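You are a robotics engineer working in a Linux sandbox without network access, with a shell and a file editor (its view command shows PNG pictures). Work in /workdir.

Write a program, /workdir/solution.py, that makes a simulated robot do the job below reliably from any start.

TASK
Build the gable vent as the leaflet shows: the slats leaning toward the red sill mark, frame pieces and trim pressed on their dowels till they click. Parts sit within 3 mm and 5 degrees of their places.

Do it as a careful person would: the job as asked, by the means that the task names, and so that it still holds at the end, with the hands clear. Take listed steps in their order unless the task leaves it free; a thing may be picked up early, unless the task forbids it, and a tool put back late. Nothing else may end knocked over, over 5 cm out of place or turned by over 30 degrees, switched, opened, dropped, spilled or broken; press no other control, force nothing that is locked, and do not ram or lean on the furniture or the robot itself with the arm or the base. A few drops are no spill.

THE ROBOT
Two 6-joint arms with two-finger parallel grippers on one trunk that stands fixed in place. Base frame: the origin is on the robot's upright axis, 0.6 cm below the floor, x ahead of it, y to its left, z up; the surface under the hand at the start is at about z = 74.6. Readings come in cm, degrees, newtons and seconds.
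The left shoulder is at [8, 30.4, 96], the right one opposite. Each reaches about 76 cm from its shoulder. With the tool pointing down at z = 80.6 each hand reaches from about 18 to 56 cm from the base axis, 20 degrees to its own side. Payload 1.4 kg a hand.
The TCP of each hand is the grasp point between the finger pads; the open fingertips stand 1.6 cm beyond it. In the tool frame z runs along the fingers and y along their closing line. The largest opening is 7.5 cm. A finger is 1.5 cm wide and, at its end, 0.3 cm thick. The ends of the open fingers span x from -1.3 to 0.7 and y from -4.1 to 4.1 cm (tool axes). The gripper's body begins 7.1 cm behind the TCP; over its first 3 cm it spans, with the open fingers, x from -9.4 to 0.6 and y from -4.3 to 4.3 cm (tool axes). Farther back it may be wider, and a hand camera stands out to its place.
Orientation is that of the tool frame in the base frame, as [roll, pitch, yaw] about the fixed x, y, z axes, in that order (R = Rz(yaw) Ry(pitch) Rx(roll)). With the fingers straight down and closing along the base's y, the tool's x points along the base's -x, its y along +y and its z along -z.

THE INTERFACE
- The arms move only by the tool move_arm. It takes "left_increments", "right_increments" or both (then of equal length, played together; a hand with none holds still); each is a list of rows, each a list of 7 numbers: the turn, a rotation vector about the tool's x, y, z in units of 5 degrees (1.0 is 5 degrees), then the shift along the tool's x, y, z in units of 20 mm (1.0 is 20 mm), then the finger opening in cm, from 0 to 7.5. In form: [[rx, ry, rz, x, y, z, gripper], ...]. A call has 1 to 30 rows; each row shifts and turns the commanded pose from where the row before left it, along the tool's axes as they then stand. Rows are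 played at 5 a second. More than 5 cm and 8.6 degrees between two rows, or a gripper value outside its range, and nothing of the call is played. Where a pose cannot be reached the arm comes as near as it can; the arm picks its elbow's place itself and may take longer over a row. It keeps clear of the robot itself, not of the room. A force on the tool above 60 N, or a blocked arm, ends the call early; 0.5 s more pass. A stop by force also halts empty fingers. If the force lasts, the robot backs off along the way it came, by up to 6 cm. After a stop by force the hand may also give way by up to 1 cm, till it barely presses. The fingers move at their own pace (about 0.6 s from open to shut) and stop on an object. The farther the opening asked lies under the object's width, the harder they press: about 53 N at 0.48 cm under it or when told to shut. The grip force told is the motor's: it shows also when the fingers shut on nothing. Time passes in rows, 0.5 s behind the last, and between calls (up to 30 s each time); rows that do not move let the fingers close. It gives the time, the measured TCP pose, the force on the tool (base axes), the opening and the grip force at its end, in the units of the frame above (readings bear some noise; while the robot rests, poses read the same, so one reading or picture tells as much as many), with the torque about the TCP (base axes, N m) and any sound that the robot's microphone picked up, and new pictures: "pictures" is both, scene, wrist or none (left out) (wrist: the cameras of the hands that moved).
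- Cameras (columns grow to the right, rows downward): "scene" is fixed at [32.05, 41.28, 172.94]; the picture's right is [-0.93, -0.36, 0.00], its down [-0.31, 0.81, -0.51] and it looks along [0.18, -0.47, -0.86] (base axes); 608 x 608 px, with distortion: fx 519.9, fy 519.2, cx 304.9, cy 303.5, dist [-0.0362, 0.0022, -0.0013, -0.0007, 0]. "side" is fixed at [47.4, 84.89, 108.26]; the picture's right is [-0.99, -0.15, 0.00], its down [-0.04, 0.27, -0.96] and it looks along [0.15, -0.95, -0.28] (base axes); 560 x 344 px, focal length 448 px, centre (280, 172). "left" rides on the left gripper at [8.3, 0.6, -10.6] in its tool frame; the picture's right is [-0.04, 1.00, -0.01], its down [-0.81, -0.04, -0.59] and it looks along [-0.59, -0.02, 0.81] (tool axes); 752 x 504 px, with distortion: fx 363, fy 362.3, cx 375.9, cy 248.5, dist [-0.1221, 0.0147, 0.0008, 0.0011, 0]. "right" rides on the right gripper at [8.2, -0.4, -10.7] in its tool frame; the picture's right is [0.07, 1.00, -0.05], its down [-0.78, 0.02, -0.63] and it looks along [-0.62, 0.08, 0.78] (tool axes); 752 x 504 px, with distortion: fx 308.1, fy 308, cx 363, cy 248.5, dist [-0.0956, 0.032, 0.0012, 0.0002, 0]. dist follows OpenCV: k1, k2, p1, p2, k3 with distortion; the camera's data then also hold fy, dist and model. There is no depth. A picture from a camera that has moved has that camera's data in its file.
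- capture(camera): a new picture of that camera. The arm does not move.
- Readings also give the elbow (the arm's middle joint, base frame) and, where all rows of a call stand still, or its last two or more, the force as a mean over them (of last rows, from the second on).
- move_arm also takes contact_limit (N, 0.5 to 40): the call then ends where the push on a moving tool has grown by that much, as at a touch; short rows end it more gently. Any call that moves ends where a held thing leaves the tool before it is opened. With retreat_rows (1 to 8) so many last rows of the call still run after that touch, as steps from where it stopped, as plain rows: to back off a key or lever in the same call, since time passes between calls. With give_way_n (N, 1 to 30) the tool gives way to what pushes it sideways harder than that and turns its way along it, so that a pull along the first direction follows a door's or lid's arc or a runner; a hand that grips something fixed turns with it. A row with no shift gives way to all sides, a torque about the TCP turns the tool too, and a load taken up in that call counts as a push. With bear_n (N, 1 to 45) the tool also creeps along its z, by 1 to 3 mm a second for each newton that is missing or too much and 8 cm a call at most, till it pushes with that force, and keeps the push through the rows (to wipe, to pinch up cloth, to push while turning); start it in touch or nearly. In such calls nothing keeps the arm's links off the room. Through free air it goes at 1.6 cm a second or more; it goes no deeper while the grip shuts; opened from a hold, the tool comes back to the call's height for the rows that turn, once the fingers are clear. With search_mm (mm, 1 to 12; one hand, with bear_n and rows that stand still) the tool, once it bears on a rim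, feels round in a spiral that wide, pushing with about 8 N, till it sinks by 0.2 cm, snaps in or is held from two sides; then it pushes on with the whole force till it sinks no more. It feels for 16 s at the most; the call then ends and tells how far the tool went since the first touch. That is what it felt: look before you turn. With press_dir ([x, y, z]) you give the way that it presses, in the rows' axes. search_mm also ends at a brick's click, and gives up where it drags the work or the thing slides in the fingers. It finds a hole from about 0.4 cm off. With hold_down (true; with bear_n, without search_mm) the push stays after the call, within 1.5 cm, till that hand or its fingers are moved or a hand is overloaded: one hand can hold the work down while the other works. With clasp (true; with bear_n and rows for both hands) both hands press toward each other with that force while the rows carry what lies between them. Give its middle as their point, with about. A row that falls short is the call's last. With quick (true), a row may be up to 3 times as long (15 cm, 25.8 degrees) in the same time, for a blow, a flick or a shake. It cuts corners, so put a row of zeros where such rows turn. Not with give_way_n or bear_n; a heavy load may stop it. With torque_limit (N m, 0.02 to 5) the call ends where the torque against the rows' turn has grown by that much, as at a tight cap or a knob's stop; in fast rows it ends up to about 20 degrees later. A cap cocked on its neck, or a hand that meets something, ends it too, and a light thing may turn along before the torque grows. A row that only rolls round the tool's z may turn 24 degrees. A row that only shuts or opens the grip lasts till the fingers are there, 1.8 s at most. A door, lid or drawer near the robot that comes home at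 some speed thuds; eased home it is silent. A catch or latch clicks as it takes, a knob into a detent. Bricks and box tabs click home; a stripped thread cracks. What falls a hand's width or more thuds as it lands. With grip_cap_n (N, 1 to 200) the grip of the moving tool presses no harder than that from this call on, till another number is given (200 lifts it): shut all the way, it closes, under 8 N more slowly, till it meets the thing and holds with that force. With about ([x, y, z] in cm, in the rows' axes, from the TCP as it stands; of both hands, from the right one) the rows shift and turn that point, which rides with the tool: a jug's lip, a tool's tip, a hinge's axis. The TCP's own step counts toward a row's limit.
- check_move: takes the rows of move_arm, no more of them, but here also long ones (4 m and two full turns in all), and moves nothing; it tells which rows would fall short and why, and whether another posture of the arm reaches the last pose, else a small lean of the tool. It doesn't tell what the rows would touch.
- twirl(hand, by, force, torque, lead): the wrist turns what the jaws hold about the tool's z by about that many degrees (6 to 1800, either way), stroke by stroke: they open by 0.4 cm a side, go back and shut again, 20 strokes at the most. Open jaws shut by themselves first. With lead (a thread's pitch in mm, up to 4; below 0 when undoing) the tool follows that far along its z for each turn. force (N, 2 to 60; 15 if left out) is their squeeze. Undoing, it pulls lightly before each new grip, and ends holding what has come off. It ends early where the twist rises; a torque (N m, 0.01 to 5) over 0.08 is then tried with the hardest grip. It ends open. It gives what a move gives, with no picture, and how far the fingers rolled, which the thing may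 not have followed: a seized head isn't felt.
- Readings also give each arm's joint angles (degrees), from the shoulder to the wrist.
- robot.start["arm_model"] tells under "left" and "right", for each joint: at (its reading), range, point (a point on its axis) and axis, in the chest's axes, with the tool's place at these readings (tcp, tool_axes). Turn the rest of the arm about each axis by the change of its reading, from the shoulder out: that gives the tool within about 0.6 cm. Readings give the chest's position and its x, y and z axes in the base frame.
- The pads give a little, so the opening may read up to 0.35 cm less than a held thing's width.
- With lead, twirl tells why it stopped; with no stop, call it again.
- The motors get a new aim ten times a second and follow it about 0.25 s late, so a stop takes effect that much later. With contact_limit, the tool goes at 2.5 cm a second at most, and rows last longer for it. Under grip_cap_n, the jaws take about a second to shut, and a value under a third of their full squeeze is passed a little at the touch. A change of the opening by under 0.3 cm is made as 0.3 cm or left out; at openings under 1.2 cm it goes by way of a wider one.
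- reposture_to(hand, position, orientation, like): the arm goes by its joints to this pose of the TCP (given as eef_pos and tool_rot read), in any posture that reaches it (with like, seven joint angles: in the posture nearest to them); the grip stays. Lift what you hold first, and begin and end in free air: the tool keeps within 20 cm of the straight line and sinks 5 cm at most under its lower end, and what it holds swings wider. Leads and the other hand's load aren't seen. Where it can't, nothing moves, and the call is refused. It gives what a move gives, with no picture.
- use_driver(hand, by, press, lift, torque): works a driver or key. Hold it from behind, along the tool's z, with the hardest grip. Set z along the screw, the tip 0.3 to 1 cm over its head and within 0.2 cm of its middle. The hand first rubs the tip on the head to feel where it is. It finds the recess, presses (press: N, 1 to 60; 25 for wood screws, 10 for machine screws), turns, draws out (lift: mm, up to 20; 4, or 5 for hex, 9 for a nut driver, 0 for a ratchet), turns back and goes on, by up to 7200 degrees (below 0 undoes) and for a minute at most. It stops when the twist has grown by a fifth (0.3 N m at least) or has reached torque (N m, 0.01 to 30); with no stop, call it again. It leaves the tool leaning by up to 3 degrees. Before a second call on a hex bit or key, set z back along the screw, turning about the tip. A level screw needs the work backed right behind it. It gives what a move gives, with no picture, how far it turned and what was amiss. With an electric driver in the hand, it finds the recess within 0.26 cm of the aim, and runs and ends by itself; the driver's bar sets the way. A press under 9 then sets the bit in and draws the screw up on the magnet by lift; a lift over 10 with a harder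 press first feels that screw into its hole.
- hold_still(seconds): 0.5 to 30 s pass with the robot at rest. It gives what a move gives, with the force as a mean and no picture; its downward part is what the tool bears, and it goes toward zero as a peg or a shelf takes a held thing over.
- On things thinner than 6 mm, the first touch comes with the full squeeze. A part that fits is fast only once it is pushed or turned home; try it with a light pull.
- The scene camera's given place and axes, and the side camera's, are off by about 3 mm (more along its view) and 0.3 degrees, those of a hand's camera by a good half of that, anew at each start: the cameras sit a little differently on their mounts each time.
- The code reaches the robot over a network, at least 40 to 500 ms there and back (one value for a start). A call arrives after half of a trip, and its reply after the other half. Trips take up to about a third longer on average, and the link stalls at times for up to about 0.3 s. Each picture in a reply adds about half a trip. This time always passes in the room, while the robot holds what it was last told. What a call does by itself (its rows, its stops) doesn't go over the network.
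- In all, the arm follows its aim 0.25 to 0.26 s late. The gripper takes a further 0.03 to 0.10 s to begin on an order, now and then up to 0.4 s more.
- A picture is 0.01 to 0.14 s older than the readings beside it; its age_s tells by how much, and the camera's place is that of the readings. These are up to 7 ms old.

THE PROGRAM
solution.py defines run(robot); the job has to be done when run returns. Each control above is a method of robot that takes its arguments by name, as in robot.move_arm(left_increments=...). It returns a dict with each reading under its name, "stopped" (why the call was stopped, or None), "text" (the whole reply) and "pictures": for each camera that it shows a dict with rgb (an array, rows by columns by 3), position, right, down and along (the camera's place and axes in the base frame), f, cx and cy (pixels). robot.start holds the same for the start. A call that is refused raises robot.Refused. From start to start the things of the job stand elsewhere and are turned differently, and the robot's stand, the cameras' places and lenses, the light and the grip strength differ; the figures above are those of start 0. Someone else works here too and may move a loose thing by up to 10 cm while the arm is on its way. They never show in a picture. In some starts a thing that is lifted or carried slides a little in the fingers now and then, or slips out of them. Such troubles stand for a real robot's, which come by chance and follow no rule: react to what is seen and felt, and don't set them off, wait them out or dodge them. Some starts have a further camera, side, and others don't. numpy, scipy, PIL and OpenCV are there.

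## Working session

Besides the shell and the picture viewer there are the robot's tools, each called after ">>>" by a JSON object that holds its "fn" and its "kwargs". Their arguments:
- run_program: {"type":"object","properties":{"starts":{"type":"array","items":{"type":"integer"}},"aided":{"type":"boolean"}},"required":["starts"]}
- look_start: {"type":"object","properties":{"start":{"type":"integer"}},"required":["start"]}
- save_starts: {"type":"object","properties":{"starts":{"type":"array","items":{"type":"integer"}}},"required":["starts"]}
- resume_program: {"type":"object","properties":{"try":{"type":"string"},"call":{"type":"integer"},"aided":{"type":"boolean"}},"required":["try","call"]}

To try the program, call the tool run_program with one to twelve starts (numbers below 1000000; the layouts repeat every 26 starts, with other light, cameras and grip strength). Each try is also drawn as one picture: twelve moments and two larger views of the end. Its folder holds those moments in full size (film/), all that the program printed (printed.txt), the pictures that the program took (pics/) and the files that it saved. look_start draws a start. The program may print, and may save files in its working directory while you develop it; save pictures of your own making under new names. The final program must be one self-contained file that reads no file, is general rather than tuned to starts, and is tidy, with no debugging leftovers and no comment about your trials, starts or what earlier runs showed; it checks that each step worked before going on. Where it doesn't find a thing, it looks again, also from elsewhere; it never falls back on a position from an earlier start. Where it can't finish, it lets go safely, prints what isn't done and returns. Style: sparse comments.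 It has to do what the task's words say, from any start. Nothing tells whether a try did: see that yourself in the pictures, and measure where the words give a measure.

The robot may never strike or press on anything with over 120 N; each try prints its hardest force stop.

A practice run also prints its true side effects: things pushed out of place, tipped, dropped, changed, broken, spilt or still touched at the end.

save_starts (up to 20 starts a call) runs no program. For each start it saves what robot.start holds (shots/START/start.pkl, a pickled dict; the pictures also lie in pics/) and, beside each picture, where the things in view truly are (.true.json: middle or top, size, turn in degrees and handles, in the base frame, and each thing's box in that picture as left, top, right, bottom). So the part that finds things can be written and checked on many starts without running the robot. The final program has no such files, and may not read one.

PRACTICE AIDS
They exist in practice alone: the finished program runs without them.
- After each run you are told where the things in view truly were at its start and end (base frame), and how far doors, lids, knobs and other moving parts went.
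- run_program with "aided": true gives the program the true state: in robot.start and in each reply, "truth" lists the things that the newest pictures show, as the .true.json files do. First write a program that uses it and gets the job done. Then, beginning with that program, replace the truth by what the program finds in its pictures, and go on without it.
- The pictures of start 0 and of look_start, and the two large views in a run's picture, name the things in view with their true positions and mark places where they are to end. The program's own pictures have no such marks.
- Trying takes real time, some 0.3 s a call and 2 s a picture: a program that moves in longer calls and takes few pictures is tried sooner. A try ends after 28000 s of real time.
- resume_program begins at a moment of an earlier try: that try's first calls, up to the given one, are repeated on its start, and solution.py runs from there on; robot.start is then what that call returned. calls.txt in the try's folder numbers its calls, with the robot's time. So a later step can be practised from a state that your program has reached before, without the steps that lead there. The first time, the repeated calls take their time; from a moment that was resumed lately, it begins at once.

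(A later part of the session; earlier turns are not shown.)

>>> {"fn": "run_program", "kwargs": {"starts": [19,20,22,23,25,34,39,44,27,28], "aided": true}}

```text
start 19: the program ran to its end; ended at 1653 s after 768 calls; force stops 0; side effects: none; picture: runs/029_start19/film.png
truly, at the start (base frame, cm): screened back frame middle [50.5, -4.0, 75.0], turned -107.0 degrees; cedar slat middle [25.1, -27.9, 77.3], turned 85.0 degrees; cedar slat middle [28.7, -28.2, 77.3], turned 85.0 degrees; cedar slat middle [31.7, -29.5, 77.3], turned 92.0 degrees; cedar slat middle [36.0, -28.9, 77.3], turned 85.0 degrees; cedar slat middle [39.6, -29.2, 77.3], turned 85.0 degrees; left jamb middle [48.4, 22.6, 77.6], turned 93.0 degrees; right jamb middle [49.5, 16.5, 77.6], turned 91.0 degrees; frame rail middle [45.6, -28.1, 77.6], turned -96.0 degrees; frame rail middle [54.7, -30.1, 76.8], turned 84.0 degrees; long trim middle [49.4, 38.9, 75.5], turned -96.0 degrees; long trim middle [47.2, 33.5, 75.5], turned -97.0 degrees; short trim middle [32.7, -49.5, 75.2], turned -95.0 degrees; short trim middle [51.1, -45.2, 75.5], turned 171.0 degrees; jamb board middle [48.1, 28.0, 76.2], turned -90.0 degrees; slat board middle [37.9, -33.7, 76.2], turned -95.0 degrees
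truly, at the end (base frame, cm): screened back frame middle [39.3, -2.7, 75.0], turned -10.0 degrees; cedar slat middle [38.0, -10.8, 77.3], turned -10.0 degrees; cedar slat middle [38.6, -6.7, 77.3], turned -10.0 degrees; cedar slat middle [39.3, -2.6, 77.3], turned 170.0 degrees; cedar slat middle [40.1, 1.4, 77.3], turned -10.0 degrees; cedar slat middle [40.8, 5.5, 77.3], turned -10.0 degrees; left jamb middle [31.2, -1.2, 77.9], turned -10.0 degrees; right jamb middle [47.4, -4.1, 77.9], turned -10.0 degrees; frame rail middle [41.4, 9.1, 77.9], turned -10.0 degrees; frame rail middle [37.2, -14.5, 77.9], turned -10.0 degrees; long trim middle [47.7, -4.2, 80.6], turned -10.0 degrees; long trim middle [30.9, -1.2, 80.6], turned 170.0 degrees; short trim middle [41.4, 9.1, 80.6], turned 170.0 degrees; short trim middle [37.2, -14.5, 80.6], turned 170.0 degrees; slat board middle [37.8, -33.7, 76.3], turned -95.0 degrees; jamb board middle [48.1, 28.1, 76.3], turned -91.0 degrees

start 20: the program ran to its end; ended at 1463 s after 744 calls; force stops 0; side effects: none; picture: runs/029_start20/film.png
truly, at the start (base frame, cm): screened back frame middle [57.2, -10.2, 76.0], turned -105.0 degrees; cedar slat middle [30.3, -30.9, 78.4], turned 77.0 degrees; cedar slat middle [33.9, -31.7, 78.4], turned 77.0 degrees; cedar slat middle [37.5, -32.6, 78.4], turned 77.0 degrees; cedar slat middle [41.2, -33.4, 78.4], turned 77.0 degrees; cedar slat middle [44.8, -34.2, 78.4], turned 77.0 degrees; left jamb middle [46.1, 17.6, 78.8], turned 92.0 degrees; right jamb middle [48.6, 9.8, 78.8], turned 96.0 degrees; frame rail middle [50.7, -34.5, 78.8], turned -117.0 degrees; frame rail middle [61.3, -33.9, 76.6], turned 104.0 degrees; long trim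 middle [45.8, 31.3, 76.6], turned -82.0 degrees; long trim middle [45.8, 24.4, 76.6], turned 99.0 degrees; short trim middle [33.5, -48.1, 76.6], turned -2.0 degrees; short trim middle [47.1, -52.9, 76.6], turned 149.0 degrees; slat board middle [42.4, -38.5, 77.4], turned -103.0 degrees; jamb board middle [46.8, 20.9, 77.4], turned -81.0 degrees
truly, at the end (base frame, cm): screened back frame middle [42.4, -10.4, 76.0], turned -100.0 degrees; cedar slat middle [50.7, -11.9, 78.5], turned 80.0 degrees; cedar slat middle [46.6, -11.1, 78.5], turned 80.0 degrees; cedar slat middle [42.4, -10.4, 78.5], turned 80.0 degrees; cedar slat middle [38.2, -9.6, 78.5], turned -100.0 degrees; cedar slat middle [34.1, -8.9, 78.5], turned -100.0 degrees; left jamb middle [43.9, -2.1, 79.1], turned -100.0 degrees; right jamb middle [40.9, -18.7, 79.1], turned -100.0 degrees; frame rail middle [54.4, -12.6, 79.1], turned -100.0 degrees; frame rail middle [30.3, -8.2, 79.1], turned 80.0 degrees; long trim middle [40.8, -19.0, 81.8], turned -100.0 degrees; long trim middle [43.9, -1.8, 81.8], turned 80.0 degrees; short trim middle [54.4, -12.6, 81.8], turned -100.0 degrees; short trim middle [30.3, -8.2, 81.8], turned -100.0 degrees; slat board middle [42.4, -38.5, 77.4], turned -103.0 degrees; jamb board middle [46.8, 20.9, 77.4], turned -81.0 degrees

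start 22: the program ran to its end; ended at 1255 s after 743 calls; force stops 0; side effects: none; picture: runs/029_start22/film.png
truly, at the start (base frame, cm): screened back frame middle [53.9, -1.0, 75.3], turned -91.0 degrees; cedar slat middle [26.9, -27.1, 77.7], turned 87.0 degrees; cedar slat middle [30.7, -27.3, 77.7], turned 87.0 degrees; cedar slat middle [34.4, -27.5, 77.7], turned 87.0 degrees; cedar slat middle [38.1, -27.8, 77.7], turned 87.0 degrees; cedar slat middle [41.8, -28.0, 77.7], turned 87.0 degrees; left jamb middle [46.1, 23.4, 78.1], turned 84.0 degrees; right jamb middle [44.7, 17.7, 78.1], turned 83.0 degrees; frame rail middle [46.4, -28.9, 78.1], turned 96.0 degrees; frame rail middle [55.3, -23.1, 76.1], turned -145.0 degrees; long trim middle [42.9, 39.8, 75.9], turned 80.0 degrees; long trim middle [46.2, 29.7, 75.9], turned 85.0 degrees; short trim middle [30.0, -40.8, 75.9], turned -22.0 degrees; short trim middle [57.6, -39.1, 75.5], turned -99.0 degrees; slat board middle [40.2, -32.6, 76.7], turned -93.0 degrees; jamb board middle [46.5, 27.9, 76.7], turned -97.0 degrees
truly, at the end (base frame, cm): screened back frame middle [35.6, -1.0, 75.3], turned -11.0 degrees; cedar slat middle [37.2, 7.3, 77.8], turned -11.0 degrees; cedar slat middle [36.4, 3.2, 77.8], turned -11.0 degrees; cedar slat middle [35.6, -1.0, 77.8], turned -11.0 degrees; cedar slat middle [34.8, -5.1, 77.8], turned 169.0 degrees; cedar slat middle [34.0, -9.3, 77.8], turned 169.0 degrees; left jamb middle [27.3, 0.6, 78.4], turned -11.0 degrees; right jamb middle [43.9, -2.6, 78.4], turned -11.0 degrees; frame rail middle [37.9, 11.1, 78.4], turned -11.0 degrees; frame rail middle [33.3, -13.1, 78.4], turned 169.0 degrees; long trim middle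 [27.0, 0.6, 81.1], turned -10.0 degrees; long trim middle [44.2, -2.6, 81.1], turned 169.0 degrees; short trim middle [37.9, 11.1, 81.1], turned 170.0 degrees; short trim middle [33.3, -13.1, 81.1], turned -11.0 degrees; slat board middle [40.2, -33.1, 76.7], turned -93.0 degrees; jamb board middle [45.8, 29.9, 76.7], turned -100.0 degrees

start 23: the program ran to its end; ended at 1460 s after 796 calls; force stops 0; side effects: none; picture: runs/029_start23/film.png
truly, at the start (base frame, cm): screened back frame middle [55.9, -9.0, 74.7], turned -89.0 degrees; cedar slat middle [31.8, -34.0, 77.1], turned 85.0 degrees; cedar slat middle [35.5, -34.4, 77.1], turned 85.0 degrees; cedar slat middle [39.2, -34.7, 77.1], turned 85.0 degrees; cedar slat middle [42.9, -35.1, 77.1], turned 85.0 degrees; cedar slat middle [46.6, -35.4, 77.1], turned 85.0 degrees; left jamb middle [42.2, 19.6, 77.5], turned -103.0 degrees; right jamb middle [47.8, 13.5, 77.5], turned 74.0 degrees; frame rail middle [51.3, -30.3, 77.5], turned 79.0 degrees; frame rail middle [56.7, -37.1, 75.5], turned -93.0 degrees; long trim middle [49.5, 36.9, 75.3], turned 84.0 degrees; long trim middle [49.3, 28.6, 75.3], turned -95.0 degrees; short trim middle [30.9, -51.4, 75.3], turned -89.0 degrees; short trim middle [51.2, -53.3, 75.3], turned -47.0 degrees; slat board middle [44.8, -39.9, 76.1], turned -95.0 degrees; jamb board middle [48.5, 24.0, 76.1], turned -98.0 degrees
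truly, at the end (base frame, cm): screened back frame middle [39.0, -5.9, 74.7], turned -8.0 degrees; cedar slat middle [38.9, -5.9, 77.1], turned 172.0 degrees; cedar slat middle [38.3, -10.1, 77.2], turned 172.0 degrees; cedar slat middle [39.6, -1.7, 77.1], turned -8.0 degrees; cedar slat middle [37.8, -14.2, 77.1], turned -8.0 degrees; cedar slat middle [40.1, 2.5, 77.1], turned -8.0 degrees; left jamb middle [30.7, -4.7, 77.8], turned -8.0 degrees; right jamb middle [47.3, -7.1, 77.8], turned -8.0 degrees; frame rail middle [40.7, 6.2, 77.8], turned 172.0 degrees; frame rail middle [37.3, -18.0, 77.8], turned 172.0 degrees; long trim middle [30.4, -4.7, 80.5], turned -8.0 degrees; long trim middle [47.6, -7.1, 80.5], turned 172.0 degrees; short trim middle [40.7, 6.2, 80.5], turned -8.0 degrees; short trim middle [37.3, -18.0, 80.5], turned -8.0 degrees; slat board middle [46.0, -40.0, 76.1], turned -93.0 degrees

start 25: the program ran to its end; ended at 855 s after 360 calls; force stops 0; side effects: none; picture: runs/029_start25/film.png
truly, at the start (base frame, cm): screened back frame middle [52.2, -3.2, 74.7], turned -99.0 degrees; cedar slat middle [22.6, -31.4, 77.0], turned 90.0 degrees; cedar slat middle [26.3, -31.4, 77.0], turned 90.0 degrees; cedar slat middle [29.9, -31.3, 77.0], turned 90.0 degrees; cedar slat middle [33.6, -31.3, 77.0], turned 90.0 degrees; cedar slat middle [37.2, -31.3, 77.0], turned 90.0 degrees; left jamb middle [41.0, 25.0, 77.4], turned 97.0 degrees; right jamb middle [43.5, 13.7, 77.1], turned -78.0 degrees; frame rail middle [41.5, -33.1, 77.4], turned 78.0 degrees; frame rail middle [53.9, -25.2, 75.2], turned 33.0 degrees; long trim middle [39.9, 39.9, 75.2], turned 94.0 degrees; long trim middle [39.6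, 31.9, 75.2], turned 93.0 degrees; short trim middle [29.0, -48.5, 75.2], turned -41.0 degrees; short trim middle [54.3, -45.9, 74.9], turned 46.0 degrees; slat board middle [35.9, -35.9, 76.0], turned -90.0 degrees; jamb board middle [39.5, 29.5, 76.0], turned -95.0 degrees
truly, at the end (base frame, cm): screened back frame middle [30.4, -6.0, 74.7], turned -1.0 degrees; cedar slat middle [22.6, -31.4, 77.0], turned 90.0 degrees; cedar slat middle [26.3, -31.4, 77.0], turned 90.0 degrees; cedar slat middle [29.9, -31.3, 77.0], turned 90.0 degrees; cedar slat middle [33.6, -31.3, 77.0], turned 90.0 degrees; cedar slat middle [37.2, -31.3, 77.0], turned 90.0 degrees; left jamb middle [44.1, 46.5, 76.5], turned 89.0 degrees; right jamb middle [43.4, 13.9, 77.1], turned -78.0 degrees; frame rail middle [41.5, -33.1, 77.4], turned 78.0 degrees; frame rail middle [53.9, -25.2, 75.2], turned 33.0 degrees; long trim middle [39.9, 39.9, 75.2], turned 94.0 degrees; long trim middle [39.6, 31.9, 75.2], turned 93.0 degrees; short trim middle [29.0, -48.5, 75.2], turned -41.0 degrees; short trim middle [54.3, -45.9, 74.9], turned 46.0 degrees; slat board middle [35.9, -35.9, 76.0], turned -90.0 degrees; jamb board middle [39.6, 29.5, 76.0], turned -95.0 degrees

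start 34: the program ran to its end; ended at 1537 s after 792 calls; force stops 0; side effects: none; picture: runs/029_start34/film.png
truly, at the start (base frame, cm): screened back frame middle [58.8, -9.8, 75.8], turned -97.0 degrees; cedar slat middle [28.3, -33.1, 78.2], turned 90.0 degrees; cedar slat middle [32.1, -33.1, 78.2], turned 90.0 degrees; cedar slat middle [35.9, -33.2, 78.2], turned 90.0 degrees; cedar slat middle [39.6, -33.2, 78.2], turned 90.0 degrees; cedar slat middle [43.4, -33.2, 78.2], turned 90.0 degrees; left jamb middle [48.7, 15.3, 78.6], turned -82.0 degrees; right jamb middle [48.4, 23.0, 78.6], turned -85.0 degrees; frame rail middle [59.3, -33.4, 77.7], turned 90.0 degrees; frame rail middle [51.2, -32.6, 76.6], turned 59.0 degrees; long trim middle [48.6, 36.0, 76.4], turned 93.0 degrees; long trim middle [48.2, 29.4, 76.4], turned -86.0 degrees; short trim middle [35.2, -51.2, 76.4], turned 29.0 degrees; short trim middle [46.3, -48.3, 76.4], turned -96.0 degrees; jamb board middle [49.7, 25.3, 77.2], turned -87.0 degrees; slat board middle [42.0, -38.0, 77.2], turned -90.0 degrees
truly, at the end (base frame, cm): screened back frame middle [41.0, -8.7, 75.8], turned -90.0 degrees; cedar slat middle [49.5, -8.6, 78.3], turned -90.0 degrees; cedar slat middle [45.2, -8.8, 78.3], turned -90.0 degrees; cedar slat middle [41.0, -8.6, 78.3], turned -90.0 degrees; cedar slat middle [36.7, -8.7, 78.3], turned 90.0 degrees; cedar slat middle [32.5, -8.7, 78.3], turned -90.0 degrees; left jamb middle [41.0, -0.1, 78.9], turned -90.0 degrees; right jamb middle [40.9, -17.2, 78.9], turned -90.0 degrees; frame rail middle [53.4, -8.7, 78.9], turned -90.0 degrees; frame rail middle [28.6, -8.6, 78.9], turned 90.0 degrees; long trim middle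 [40.9, -17.5, 81.6], turned 90.0 degrees; long trim middle [41.0, 0.2, 81.6], turned -90.0 degrees; short trim middle [53.4, -8.7, 81.6], turned -90.0 degrees; short trim middle [28.6, -8.6, 81.6], turned -90.0 degrees; slat board middle [41.9, -38.0, 77.2], turned -90.0 degrees

start 39: the program ran to its end; ended at 1180 s after 703 calls; force stops 0; side effects: none; picture: runs/029_start39/film.png
truly, at the start (base frame, cm): screened back frame middle [56.6, -13.7, 74.9], turned -96.0 degrees; cedar slat middle [28.1, -32.2, 77.3], turned 83.0 degrees; cedar slat middle [31.7, -32.6, 77.3], turned 83.0 degrees; cedar slat middle [35.3, -33.1, 77.3], turned 82.0 degrees; cedar slat middle [38.9, -33.5, 77.3], turned 83.0 degrees; cedar slat middle [42.5, -34.0, 77.3], turned 83.0 degrees; left jamb middle [41.9, 8.6, 77.6], turned -119.0 degrees; right jamb middle [47.4, 15.4, 77.6], turned 79.0 degrees; frame rail middle [48.6, -34.2, 77.6], turned 85.0 degrees; frame rail middle [52.7, -36.7, 77.6], turned 78.0 degrees; long trim middle [55.0, 32.8, 75.5], turned 86.0 degrees; long trim middle [46.6, 23.2, 75.5], turned -114.0 degrees; short trim middle [30.8, -49.7, 75.5], turned -88.0 degrees; short trim middle [48.1, -51.2, 75.5], turned 81.0 degrees; jamb board middle [48.0, 20.6, 76.2], turned -95.0 degrees; slat board middle [40.6, -38.4, 76.2], turned -97.0 degrees
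truly, at the end (base frame, cm): screened back frame middle [42.4, -11.8, 74.9], turned -95.0 degrees; cedar slat middle [50.6, -12.5, 77.3], turned 85.0 degrees; cedar slat middle [46.5, -12.1, 77.3], turned 85.0 degrees; cedar slat middle [42.4, -11.7, 77.3], turned -95.0 degrees; cedar slat middle [38.3, -11.4, 77.3], turned -95.0 degrees; cedar slat middle [34.3, -11.0, 77.3], turned 85.0 degrees; left jamb middle [43.1, -3.6, 77.9], turned -95.0 degrees; right jamb middle [41.6, -20.0, 77.9], turned -95.0 degrees; frame rail middle [54.3, -12.9, 77.9], turned -95.0 degrees; frame rail middle [30.5, -10.7, 77.9], turned -95.0 degrees; long trim middle [43.2, -3.3, 80.5], turned 85.0 degrees; long trim middle [41.6, -20.2, 80.5], turned -95.0 degrees; short trim middle [54.3, -12.9, 80.5], turned -95.0 degrees; short trim middle [30.5, -10.7, 80.5], turned 85.0 degrees; slat board middle [40.6, -38.4, 76.2], turned -97.0 degrees

start 44: the program ran to its end; ended at 1488 s after 723 calls; force stops 0; side effects: none; picture: runs/029_start44/film.png
truly, at the start (base frame, cm): screened back frame middle [53.1, 2.8, 75.6], turned -98.0 degrees; cedar slat middle [34.5, -24.4, 78.0], turned 94.0 degrees; cedar slat middle [38.2, -24.2, 78.0], turned 94.0 degrees; cedar slat middle [42.0, -23.9, 78.0], turned 94.0 degrees; cedar slat middle [45.8, -23.7, 78.0], turned 94.0 degrees; cedar slat middle [49.6, -23.4, 78.0], turned 94.0 degrees; left jamb middle [43.6, 24.8, 78.4], turned 90.0 degrees; right jamb middle [44.4, 29.1, 78.4], turned 87.0 degrees; frame rail middle [54.5, -25.1, 78.4], turned 83.0 degrees; frame rail middle [61.0, -23.1, 78.4], turned 92.0 degrees; long trim middle [46.1, 44.6, 76.1], turned 83.0 degrees; long trim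 middle [44.7, 36.6, 76.1], turned 85.0 degrees; short trim middle [47.7, -40.0, 76.1], turned -2.0 degrees; short trim middle [60.3, -39.0, 76.1], turned 78.0 degrees; slat board middle [48.5, -28.3, 76.9], turned -86.0 degrees; jamb board middle [45.4, 33.9, 76.9], turned -97.0 degrees
truly, at the end (base frame, cm): screened back frame middle [38.8, 3.5, 75.6], turned -9.0 degrees; cedar slat middle [40.2, 12.0, 78.0], turned -9.0 degrees; cedar slat middle [39.5, 7.8, 78.0], turned 171.0 degrees; cedar slat middle [38.7, 3.6, 78.0], turned 171.0 degrees; cedar slat middle [38.1, -0.7, 78.0], turned 171.0 degrees; cedar slat middle [37.3, -4.9, 78.0], turned 171.0 degrees; left jamb middle [30.3, 4.9, 78.7], turned -9.0 degrees; right jamb middle [47.2, 2.2, 78.7], turned -9.0 degrees; frame rail middle [40.8, 15.8, 78.7], turned -9.0 degrees; frame rail middle [36.8, -8.8, 78.7], turned 171.0 degrees; long trim middle [47.5, 2.1, 81.4], turned 171.0 degrees; long trim middle [30.0, 5.0, 81.4], turned -9.0 degrees; short trim middle [36.8, -8.8, 81.4], turned -9.0 degrees; short trim middle [40.8, 15.8, 81.4], turned -9.0 degrees; jamb board middle [45.3, 34.0, 76.9], turned -97.0 degrees; slat board middle [49.0, -28.8, 76.9], turned -86.0 degrees

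start 27: the program ran to its end; ended at 1584 s after 698 calls; force stops 0; side effects: none; picture: runs/029_start27/film.png
truly, at the start (base frame, cm): screened back frame middle [56.8, 0.7, 75.0], turned -88.0 degrees; cedar slat middle [38.3, -25.8, 77.4], turned 82.0 degrees; cedar slat middle [41.7, -27.2, 77.4], turned 82.0 degrees; cedar slat middle [45.3, -27.7, 77.4], turned 82.0 degrees; cedar slat middle [48.9, -28.3, 77.4], turned 82.0 degrees; cedar slat middle [51.2, -28.5, 77.4], turned 82.0 degrees; left jamb middle [43.3, 27.5, 77.7], turned 96.0 degrees; right jamb middle [41.7, 19.3, 77.7], turned 107.0 degrees; frame rail middle [57.5, -30.7, 77.7], turned 93.0 degrees; frame rail middle [67.0, -26.5, 75.8], turned 37.0 degrees; long trim middle [48.8, 42.8, 75.6], turned -74.0 degrees; long trim middle [45.0, 34.5, 75.6], turned 99.0 degrees; short trim middle [40.4, -42.6, 75.6], turned -157.0 degrees; short trim middle [67.8, -38.3, 75.2], turned 73.0 degrees; slat board middle [50.5, -33.2, 76.3], turned -98.0 degrees; jamb board middle [46.6, 32.3, 76.3], turned -73.0 degrees
truly, at the end (base frame, cm): screened back frame middle [73.7, 26.0, 75.0], turned 169.0 degrees; cedar slat middle [38.3, -25.8, 77.4], turned 82.0 degrees; cedar slat middle [41.7, -27.2, 77.4], turned 82.0 degrees; cedar slat middle [45.3, -27.7, 77.4], turned 82.0 degrees; cedar slat middle [48.9, -28.3, 77.4], turned 82.0 degrees; cedar slat middle [51.2, -28.5, 77.4], turned 82.0 degrees; left jamb middle [81.8, 24.5, 78.0], turned 169.0 degrees; right jamb middle [65.6, 27.5, 78.0], turned 169.0 degrees; frame rail middle [71.5, 14.2, 78.0], turned -11.0 degrees; frame rail middle [47.0, 15.3, 76.9], turned 82.0 degrees; long trim middle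 [47.8, 46.2, 75.6], turned -85.0 degrees; long trim middle [42.6, 38.7, 75.6], turned 89.0 degrees; short trim middle [40.4, -42.6, 75.6], turned -157.0 degrees; short trim middle [67.8, -38.3, 75.2], turned 73.0 degrees; jamb board middle [43.7, 36.3, 76.3], turned -84.0 degrees; slat board middle [50.5, -33.2, 76.3], turned -98.0 degrees

start 28: the program ran to its end; ended at 1585 s after 826 calls; force stops 0; side effects: none; picture: runs/029_start28/film.png
truly, at the start (base frame, cm): screened back frame middle [50.3, 6.9, 76.0], turned -6.0 degrees; cedar slat middle [34.6, -23.8, 78.2], turned 98.0 degrees; cedar slat middle [38.1, -23.3, 78.2], turned 98.0 degrees; cedar slat middle [41.6, -22.8, 78.2], turned -82.0 degrees; cedar slat middle [45.1, -22.4, 78.2], turned 98.0 degrees; cedar slat middle [48.5, -21.9, 78.2], turned 98.0 degrees; left jamb middle [31.7, 32.6, 76.9], turned -158.0 degrees; right jamb middle [37.2, 26.8, 78.6], turned 97.0 degrees; frame rail middle [51.9, -21.6, 78.6], turned 94.0 degrees; frame rail middle [56.6, -19.5, 78.6], turned 98.0 degrees; long trim middle [40.2, 45.8, 76.5], turned 88.0 degrees; long trim middle [38.2, 39.6, 76.5], turned 91.0 degrees; short trim middle [38.7, -39.3, 76.5], turned 38.0 degrees; short trim middle [68.4, -32.5, 76.1], turned -177.0 degrees; jamb board middle [38.8, 36.3, 77.2], turned -89.0 degrees; slat board middle [47.9, -26.5, 77.2], turned -82.0 degrees
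truly, at the end (base frame, cm): screened back frame middle [40.3, 5.2, 76.0], turned -5.0 degrees; cedar slat middle [41.1, 13.1, 78.3], turned -5.0 degrees; cedar slat middle [40.7, 9.2, 78.3], turned -5.0 degrees; cedar slat middle [40.3, 5.2, 78.3], turned 175.0 degrees; cedar slat middle [39.9, 1.2, 78.3], turned -5.0 degrees; cedar slat middle [39.6, -2.7, 78.3], turned 175.0 degrees; left jamb middle [32.4, 5.9, 78.9], turned -5.0 degrees; right jamb middle [48.2, 4.5, 78.9], turned -5.0 degrees; frame rail middle [39.2, -6.3, 78.9], turned -5.0 degrees; frame rail middle [41.4, 16.7, 78.9], turned -5.0 degrees; long trim middle [48.5, 4.4, 81.4], turned 175.0 degrees; long trim middle [32.1, 5.9, 81.4], turned -5.0 degrees; short trim middle [41.4, 16.7, 81.4], turned -5.0 degrees; short trim middle [39.2, -6.3, 81.4], turned 175.0 degrees; jamb board middle [38.8, 36.3, 77.2], turned -89.0 degrees; slat board middle [47.9, -26.4, 77.2], turned -82.0 degrees
```

```bash
cd /workdir && ./lb
```

```text
== 029_start19 40:su<r5f(39,-3,-10)<l3..p! 134:rija<l7..p! 186:hera<r3...p! 250:sira<r3...p! 309:sl5<r3.. 347:sl4<r2
  352 things have moved near the slat |(39,-3,-10)<r2.. 413:sl3<r3
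  418 things have moved near the slat |(39,-3,-10)<r3.. 485:sl2<r3.. 524:sl1<r6.. 563:letr<l5..p! 613:ritr<l6.!. 653:hetr<r4...p! 718:sitr<r5..p! BUILT END768
== 029_start20 40:su<r5(41,-11,-98)<l19<r12..p! 122:rija<l19<r9..p! 194:hera<r3...p! 248:sira<r21<l11...p! 327:sl5<r2.. 366:sl4<r2.. 407:sl3<r3.. 446:sl2<r3.. 487:sl1<r6... 546:letr<l6..p! 595:ritr<l14..p! 647:hetr<r5..p! 693:sitr<r5..p! BUILT END744
== 029_start22 40:su<r6ff(36,-1,-11)<l2..p! 135:rija<l5..p! 189:hera<r3...p! 249:sira<r17<l9...p! 329:sl5<r2.. 369:sl4<r2.. 411:sl3<r3.. 447:sl2<r3.. 489:sl1<r6.. 531:letr<l4..p! 585:ritr<l5..p! 637:hetr<r4..p! 691:sitr<r13..p! BUILT END743
== 029_start23 40:su<r6(40,-6,-7)<r17..p! 100:rija<l10..p! 149:hera<r5...p! 205:sira<r21<l13...p! 288:sl5<r2
  292 things have moved near the slat |ff(39,-6,-10)<r3.. 353:sl4<r5
  358 things have moved near the slat |fff(39,-6,-9)<r3.. 417:sl3<r3
  422 things have moved near the slat |fff(39,-6,-8)<r3..p 494:sl2<r3
  499 the slat isn't where it should be |f(39,-6,-8)<r3.. 554:sl1<r6.. 592:letr<l4....!. 650:ritr<l12..p! 696:hetr<r6..p! 744:sitr<r6..p! BUILT END796
== 029_start25 40:su<r7(31,-6,-1)<l28
  70 no way to hand the left jamb over |(31,-6,-1)
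  89 the frame has moved |vf(31,-6,-1)<l29
  149 no way to hand the left jamb over |(31,-6,-1)
  164 no way to hand the left jamb over |vf(31,-6,-1)<l29
  197 no way to hand the left jamb over |(31,-6,-1)
  211 no way to hand the left jamb over |vf(31,-6,-1)<l29
  243 no way to hand the left jamb over |(31,-6,-1)
  258 no way to hand the left jamb over |vf(31,-6,-1)<l29M(31,-6,-1)Mvf(31,-6,-1)<l28M(31,-6,-1)M
  355 PRINT Stopping: no way to hand the left jamb over |v
  360 PRINT Not done: left jamb, right jamb, head rail, sill rail, slat 5, slat 4, slat 3, slat 2, slat 1, left trim, right trim, head trim, sill trim | END360
== 029_start27 40:su<r8(39,-1,9)<l3..p! 100:rija<l4..p! 158:hera<r6...p! 214:sira<r19<l8..........
  392 the sill rail doesn't go in |[thud]ttt
  404 the vent isn't where it was |vtttt
  437 the vent isn't where it was |tttt
  466 the vent isn't where it was |tttt
  494 the vent isn't where it was |tttt
  522 the vent isn't where it was |tttTffff(31,8,7)<l3
  569 the frame has moved |ttt
  580 the vent isn't where it was |vttttMttttMttttMttttM
  698 PRINT Stopping: the vent isn't where it was |
  698 PRINT Not done: sill rail, slat 5, slat 4, slat 3, slat 2, slat 1, left trim, right trim, head trim, sill trim | END698
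== 029_start28 40:su<l5(40,5,-6)<l18<r10...p! 137:rija<l4..p! 186:hera<r10........p! 297:sira<r3...p! 356:sl5<r3.. 396:sl4<r3.. 435:sl3<r3.. 473:sl2<r3.. 518:sl1<r6.. 554:letr<l4..p! 605:ritr<l5..p! 663:hetr<r7....p! 733:sitr<r11
  747 the fingers didn't get round the short trim |(40,5,-5)<r17...p! BUILT END826
== 029_start34 40:su<r5(41,-9,-90)<l3..p! 104:rija<l13..p! 165:hera<r7...p! 228:sira<r16<l9...p! 302:sl5<r2
  306 things have moved near the slat |(41,-9,-90)<r2.. 361:sl4<r2
  367 things have moved near the slat |(41,-9,-90)<r2.. 423:sl3<r3
  429 things have moved near the slat |(41,-9,-90)<r3.. 487:sl2<r3.. 530:sl1<r6..p 587:letr<l5..p! 639:ritr<l17..!. 692:hetr<r5..p! 742:sitr<r4..p! BUILT END792
== 029_start39 40:su<r5(43,-11,-96)<l4..p! 104:rija<r9..p! 155:hera<r3....p! 217:sira<r3...p! 276:sl5<r2.. 315:sl4<r2.. 356:sl3<r3.. 399:sl2<r3.. 438:sl1<r6.. 486:letr<l6..p! 543:ritr<l18..p! 600:hetr<r5..p! 649:sitr<r4..p! BUILT END703
== 029_start44 40:su<l5f(39,3,-9)<l3..p! 131:rija<l4..p! 181:hera<r9...p! 249:sira<r6...p! 310:sl5<r3.. 351:sl4<r2.. 392:sl3<r3.. 433:sl2<r3.. 474:sl1<r6.. 513:letr<l4..p! 565:ritr<l5..p! 618:hetr<r16..!. 672:sitr<r4..p! BUILT END723
```

```bash
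cd /workdir && awk '$1>=40 && $1<=90' runs/029_start25/log.txt | grep -v "^ 40   see" | cut -c1-200; awk '$1>=214 && $1<=404' runs/029_start27/log.txt | grep -v "see s" | cut -c1-200
```

```text
 40  take_stock 
 40 sz-0.004 off[ 0.17 -0.19  0.2 ] edge[ 1.   -0.05 18.3 ] fr69 bo42 bo39 le81 ri77 ra83 ra78 sl79 sl78 sl77 sl83 sl80 lo84 lo83 sh80 sh73
 40 CHECKPOINT surveyed
 40 bring_frame 
 40  frame_grasp  -> G(r c7.1 [ 0.2 -0.6 17.8  0.4  1.3  0.   0. ])  8.2s
 40  close_on frame@[52 -3 74] G(r c7.1 [ 0.2 -0.6 17.8  0.4  1.3  0.   0. ])
 44   see r bo44/89 FR59/197 
 44   see s bo56/116 bo41/47 FR65/123 [ 0.35  0.1  -0.18 -0.03 -0.    0.03]
 48   settle 0.19/0.13 in 3
 50   settle 0.06/0.15 in 1
 58  see r FR70/211 
 58  see s bo56/118 bo43/46 FR70/132 [-0.    0.    0.62  0.29  0.23 -0.  ]
 58 FRAME 31,-6,-1
 58 fill >left jamb
 58  fetch >left jamb
 58   close_on left jamb@[41 25 77] G(l c28.7 [ -0.7   2.7 -14.9   2.3   1.2   0.   -0. ])
 63    see l ri82/233 lo74/171 lo80/119 fr47/23 LE79/134 
 63    see s bo55/119 fr71/162 LE66/57 [ 0.08 -0.01 -0.03 -0.02 -0.02  0.02]
 64    settle 0.09/0.13 in 0
 65    settle 0.14/0.15 in 0
 66   lift L G(l c28.7 [ -0.7   2.7 -14.9   2.3   1.2   0.   -0. ])
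 67  get_ready L >left jamb
 70   see l ri82/242 lo76/153 lo71/122 fr44/14 LE74/86 
 70   see s bo55/119 fr72/162 LE65/54 [-0.18  0.22  0.12  0.07 -0.11  0.03]
 70   seating 52.4 rel 0.0
 70   MISHAP no way to hand the left jamb over
 70 survey 
 73  see s bo57/117 fr71/162 
 76  see r lo85/129 bo69/125 ri75/113 fr60/76 
 79  see r bo70/143 ri74/108 fr71/157 
 80  take_stock 
 80   see s bo57/117 fr71/162 
 80   see r lo85/125 bo68/125 ri77/113 fr58/76 
 80   see r bo70/143 ri74/108 fr71/157 
 80 bring_frame 
 80 FRAME 31,-6,-1
 80 fill >left jamb
 80  get_ready L >left jamb
 83   see l lo87/140 lo82/128 bo56/126 LE78/85 
 83   see s bo55/119 bo45/63 fr71/162 LE67/52 [ 0.04 -0.06 -0.07  0.01  0.03  0.02]
 83   seating 51.6 rel 0.0
 83  mount L >left jamb
 83   seating 51.6 rel 0.0
 88   see l fr63/182 LE73/86 
 88   see r bo12/97 bo20/84 sl41/74 fr16/166 LE50/105 [ 0.04 -0.07  0.01 -0.01 -0.06 -0.07]
 88   back_out L 
 89   MISHAP the frame has moved
 89 set_down L
214  see l le72/201 fr64/180 ri68/142 RA66/112 
214  see r RA0/0 [ 0.12 -0.01 -0.06 -0.01  0.01  0.04]
214 truth ([37.0, 10.6, 78.0], -171.0, 0) ([38.8, -1.2, 75.0], 9.0, 0)
214 CHECKPOINT sill rail
214 fill >sill rail
214  fetch >sill rail
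214   close_on rail@[ 67 -26  76] G(r c19.0 [ 1.  -5.8 31.2  1.2  0.8 -1.8  0. ])
219    see r bo48/149 fr65/23 RA77/83 
221    settle 0.11/0.13 in 1
223    settle 0.15/0.15 in 1
224   lift R G(r c19.0 [ 1.  -5.8 31.2  1.2  0.8 -1.8  0. ])
225  get_ready R >sill rail
228   see r bo58/176 RA72/58 
228   seating 312.6 rel 0.0
232   see r ri77/135 fr66/57 bo76/113 RA80/58 
232   close_on rail@[42 16 87] G(l c8.3 [  0.4  -0.8 -22.9   2.2   1.    0.    0. ])
236    see l fr63/75 RA72/93 
236    see r ri75/135 fr66/57 bo76/113 RA79/57 [ 0.08 -0.06  0.01 -0.02 -0.05  0.02]
238    settle 0.05/0.13 in 1
239    settle 0.11/0.15 in 0
246   see l le71/159 fr66/106 RA75/44 
246   seating 4.8 rel 0.0
246  mount L >sill rail
252   see l sl78/123 bo59/116 sl75/116 sl70/109 ri70/141 fr59/95 RA73/54 
252   see r fr61/98 RA78/65 [-0.43 -0.31 -0.07  0.06 -0.07 -0.34]
252   offs [ 0.18 -0.16  7.14] [ 0.15 -0.16  7.14]
256   settle 0.21/0.12 in 3
259   see l sl79/122 sl76/118 bo58/113 sl70/112 ri73/135 fr58/90 RA72/54 
259   see r fr55/79 RA75/72 [-0.07 -0.11  0.11 -0.   -0.    0.01]
261   settle 0.05/0.1 in 2
263   felt [-0.32 -0.02  4.53] [-0.22 -0.02  4.39]
267   see l sl73/133 bo57/116 sl72/116 ri73/123 fr60/103 RA66/55 
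267   see r fr54/82 RA75/71 [ 2.65 -0.23 -0.02 -0.01  0.04 -0.01]
267   offs [-0.25  0.24  5.02] [-0.14  0.22  5.54]
269   settle 0.09/0.12 in 1
272   see l sl73/117 bo57/113 sl71/111 ri72/170 fr60/112 RA70/54 
272   see r fr58/80 RA74/71 [-0.18 -0.18 -0.02  0.01 -0.01  0.01]
274   settle 0.07/0.1 in 2
276   felt [-0.47 -0.04  4.3 ] [-0.33 -0.04  4.13]
280   see l sl77/136 bo58/115 sl75/116 ri74/128 fr58/102 RA68/56 
280   see r fr53/83 RA74/70 [ 4.56 -0.13 -0.07  0.    0.07 -0.03]
280   offs [-0.19  0.39  4.51] [-0.04  0.35  5.37]
280   seating 50.6 rel 0.0
282   settle 0.10/0.12 in 1
285   see l sl79/131 sl73/117 bo58/115 sl69/110 ri71/127 fr59/108 RA72/56 
285   see r fr55/90 RA74/71 [ 0.07 -0.02  0.05 -0.    0.01  0.  ]
287   settle 0.10/0.1 in 2
289   felt [-0.16 -0.49  4.46] [-0.19 -0.51  3.81]
293   see l sl67/115 bo58/112 sl76/109 ri73/153 fr62/106 RA69/56 
293   see r fr55/86 RA75/70 [ 0.03 -0.1   0.14  0.    0.01  0.01]
293   offs [0.11 0.04 4.92] [0.13 0.03 4.55]
293   seating 50.9 rel 0.0
296   settle 0.09/0.12 in 2
299   see l sl79/127 sl74/117 bo57/115 sl69/108 ri70/136 fr58/110 RA70/56 
299   see r fr55/92 RA73/71 [-0.03  0.12 -0.12  0.   -0.    0.  ]
304   settle 0.09/0.1 in 5
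306   felt [0.08 0.11 1.5 ] [0.09 0.11 1.51]
310   see l bo61/114 sl74/108 ri74/115 fr67/79 RA74/56 
310   see r fr57/83 RA70/64 [-0.2  -0.09 -0.05  0.02 -0.01 -0.  ]
310   offs [0.05 0.02 1.68] [0.06 0.02 1.64]
310   seating 50.6 rel 0.0
320   settle 0.21/0.07 in 10
321   felt [-0.28 -0.01  1.28] [-0.23 -0.01  1.3 ]
325   see l sl74/112 bo62/110 ri76/110 fr66/74 RA71/56 
325   see r fr56/80 RA73/64 [-0.03 -0.    0.12 -0.   -0.   -0.01]
329   see l sl74/112 bo62/111 ri71/110 fr68/74 RA76/55 
329   see r ri67/110 fr59/73 RA66/32 [ 0.81 -0.02  0.03  0.01  0.03  0.05]
329   offs [-0.37  0.05  1.69] [-0.34  0.05  1.78]
329   seating 51.7 rel 0.0
332   settle 0.44/0.07 in 3
333   felt [-0.26  0.03  1.49] [-0.22  0.03  1.47]
337   see l sl76/113 bo63/109 ri70/116 fr69/74 RA72/56 
337   see r ri65/110 fr60/71 RA68/32 [ 0.3   0.04  0.03 -0.    0.   -0.  ]
337   offs [-0.39  0.    1.88] [-0.34  0.    1.86]
337   seating 52.0 rel 0.0
347   settle 0.27/0.07 in 10
348   felt [-0.1   0.05  1.26] [-0.05  0.05  1.27]
352   see l sl76/114 bo64/110 ri71/118 fr70/72 RA73/56 
352   see r ri65/110 fr58/71 RA69/33 [ 0.25  0.13  0.03 -0.01  0.01  0.03]
352   offs [-0.44 -0.01  2.02] [-0.38 -0.01  1.95]
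352   seating 52.4 rel 0.0
362   settle 0.32/0.07 in 10
363   felt [-0.03  0.06  1.25] [0.02 0.06 1.28]
367   see l bo64/110 sl75/114 ri71/118 fr71/71 RA73/55 
367   see r ri64/110 fr61/71 RA69/32 [ 0.19  0.07  0.05 -0.    0.   -0.01]
367   offs [-0.46 -0.    2.  ] [-0.41 -0.    1.96]
367   seating 52.5 rel 0.0
377   settle 0.36/0.07 in 10
378   felt [-0.1   0.14  1.28] [-0.07  0.14  1.34]
382   see l bo62/111 sl74/114 ri72/117 fr69/73 RA73/55 
382   see r ri66/109 fr60/71 RA67/33 [-0.46  0.03  0.06 -0.01 -0.01  0.  ]
382   offs [-0.37 -0.04  2.03] [-0.39 -0.04  1.9 ]
382   seating 52.0 rel 0.0
385   settle 0.43/0.07 in 3
386   felt [0.02 0.11 1.2 ] [-0.01  0.11  1.2 ]
390   see l bo63/109 sl74/114 ri72/116 fr70/72 RA74/55 
390   see r ri64/109 fr61/71 RA70/32 [ 0.51  0.04 -0.1   0.01  0.02  0.02]
390   back_out L 
392   MISHAP the sill rail doesn't go in
392 survey 
394  !! heard : thud
400  see r fr4/203 le4/192 ri2/188 ra2/52 lo17/67 lo13/65 bo0/63 
403  see r le4/186 ri1/174 fr7/141 ra2/32 lo39/37 bo22/76 
404  take_stock 
404   TRACE False [0. 0. 0. 0. 0. 0.]
404   TRACE False [0. 0. 0. 0. 0. 0.]
404   TRACE False [0. 0. 0. 0. 0. 0.]
404   MISHAP the vent isn't where it was
404 set_down L
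```

```bash
cd /workdir && cat ov; ./ov 029 27 2 1 310l 310r 352l 352r; cat tt.py
```

```text
#!/bin/bash
# ov RUN START cols scale names...
d=/workdir/runs/$1_start$2/ov; c=$3; s=$4; shift 4; f=""
for n in "$@"; do [ -f $d/$n.jpg ] && f="$f $d/$n.jpg" || echo "no $n"; done
rm -f /workdir/v/m.png; python3 /workdir/mont.py $c $s $f
# tt.py RUN START from to name : truth of the frame and of the named things near it (frame axes)
from dv import *
import sys
run,s,a,b,name=sys.argv[1:6];last=None
for c,n,k,r in rec(f'runs/{run}_start{s}'):
    if n=='capture' and int(a)<=c<=int(b):
        f=[t for t in r['truth'] if 'back frame' in t['name']]
        if not f: continue
        f=f[0];F=inv(shift(f['centre'])@turn('z',f['yaw']))
        o=f"{f['centre']} {f['yaw']} {f['tilt']} "+' '.join(f"{apply(F,t['centre'])}{wrap(t['yaw']-f['yaw']):.0f}/{t['tilt']}" for t in r['truth'] if name in t['name'] and norm(apply(F,t['centre']))<16)
        if o!=last: print(c,o)
        last=o
```

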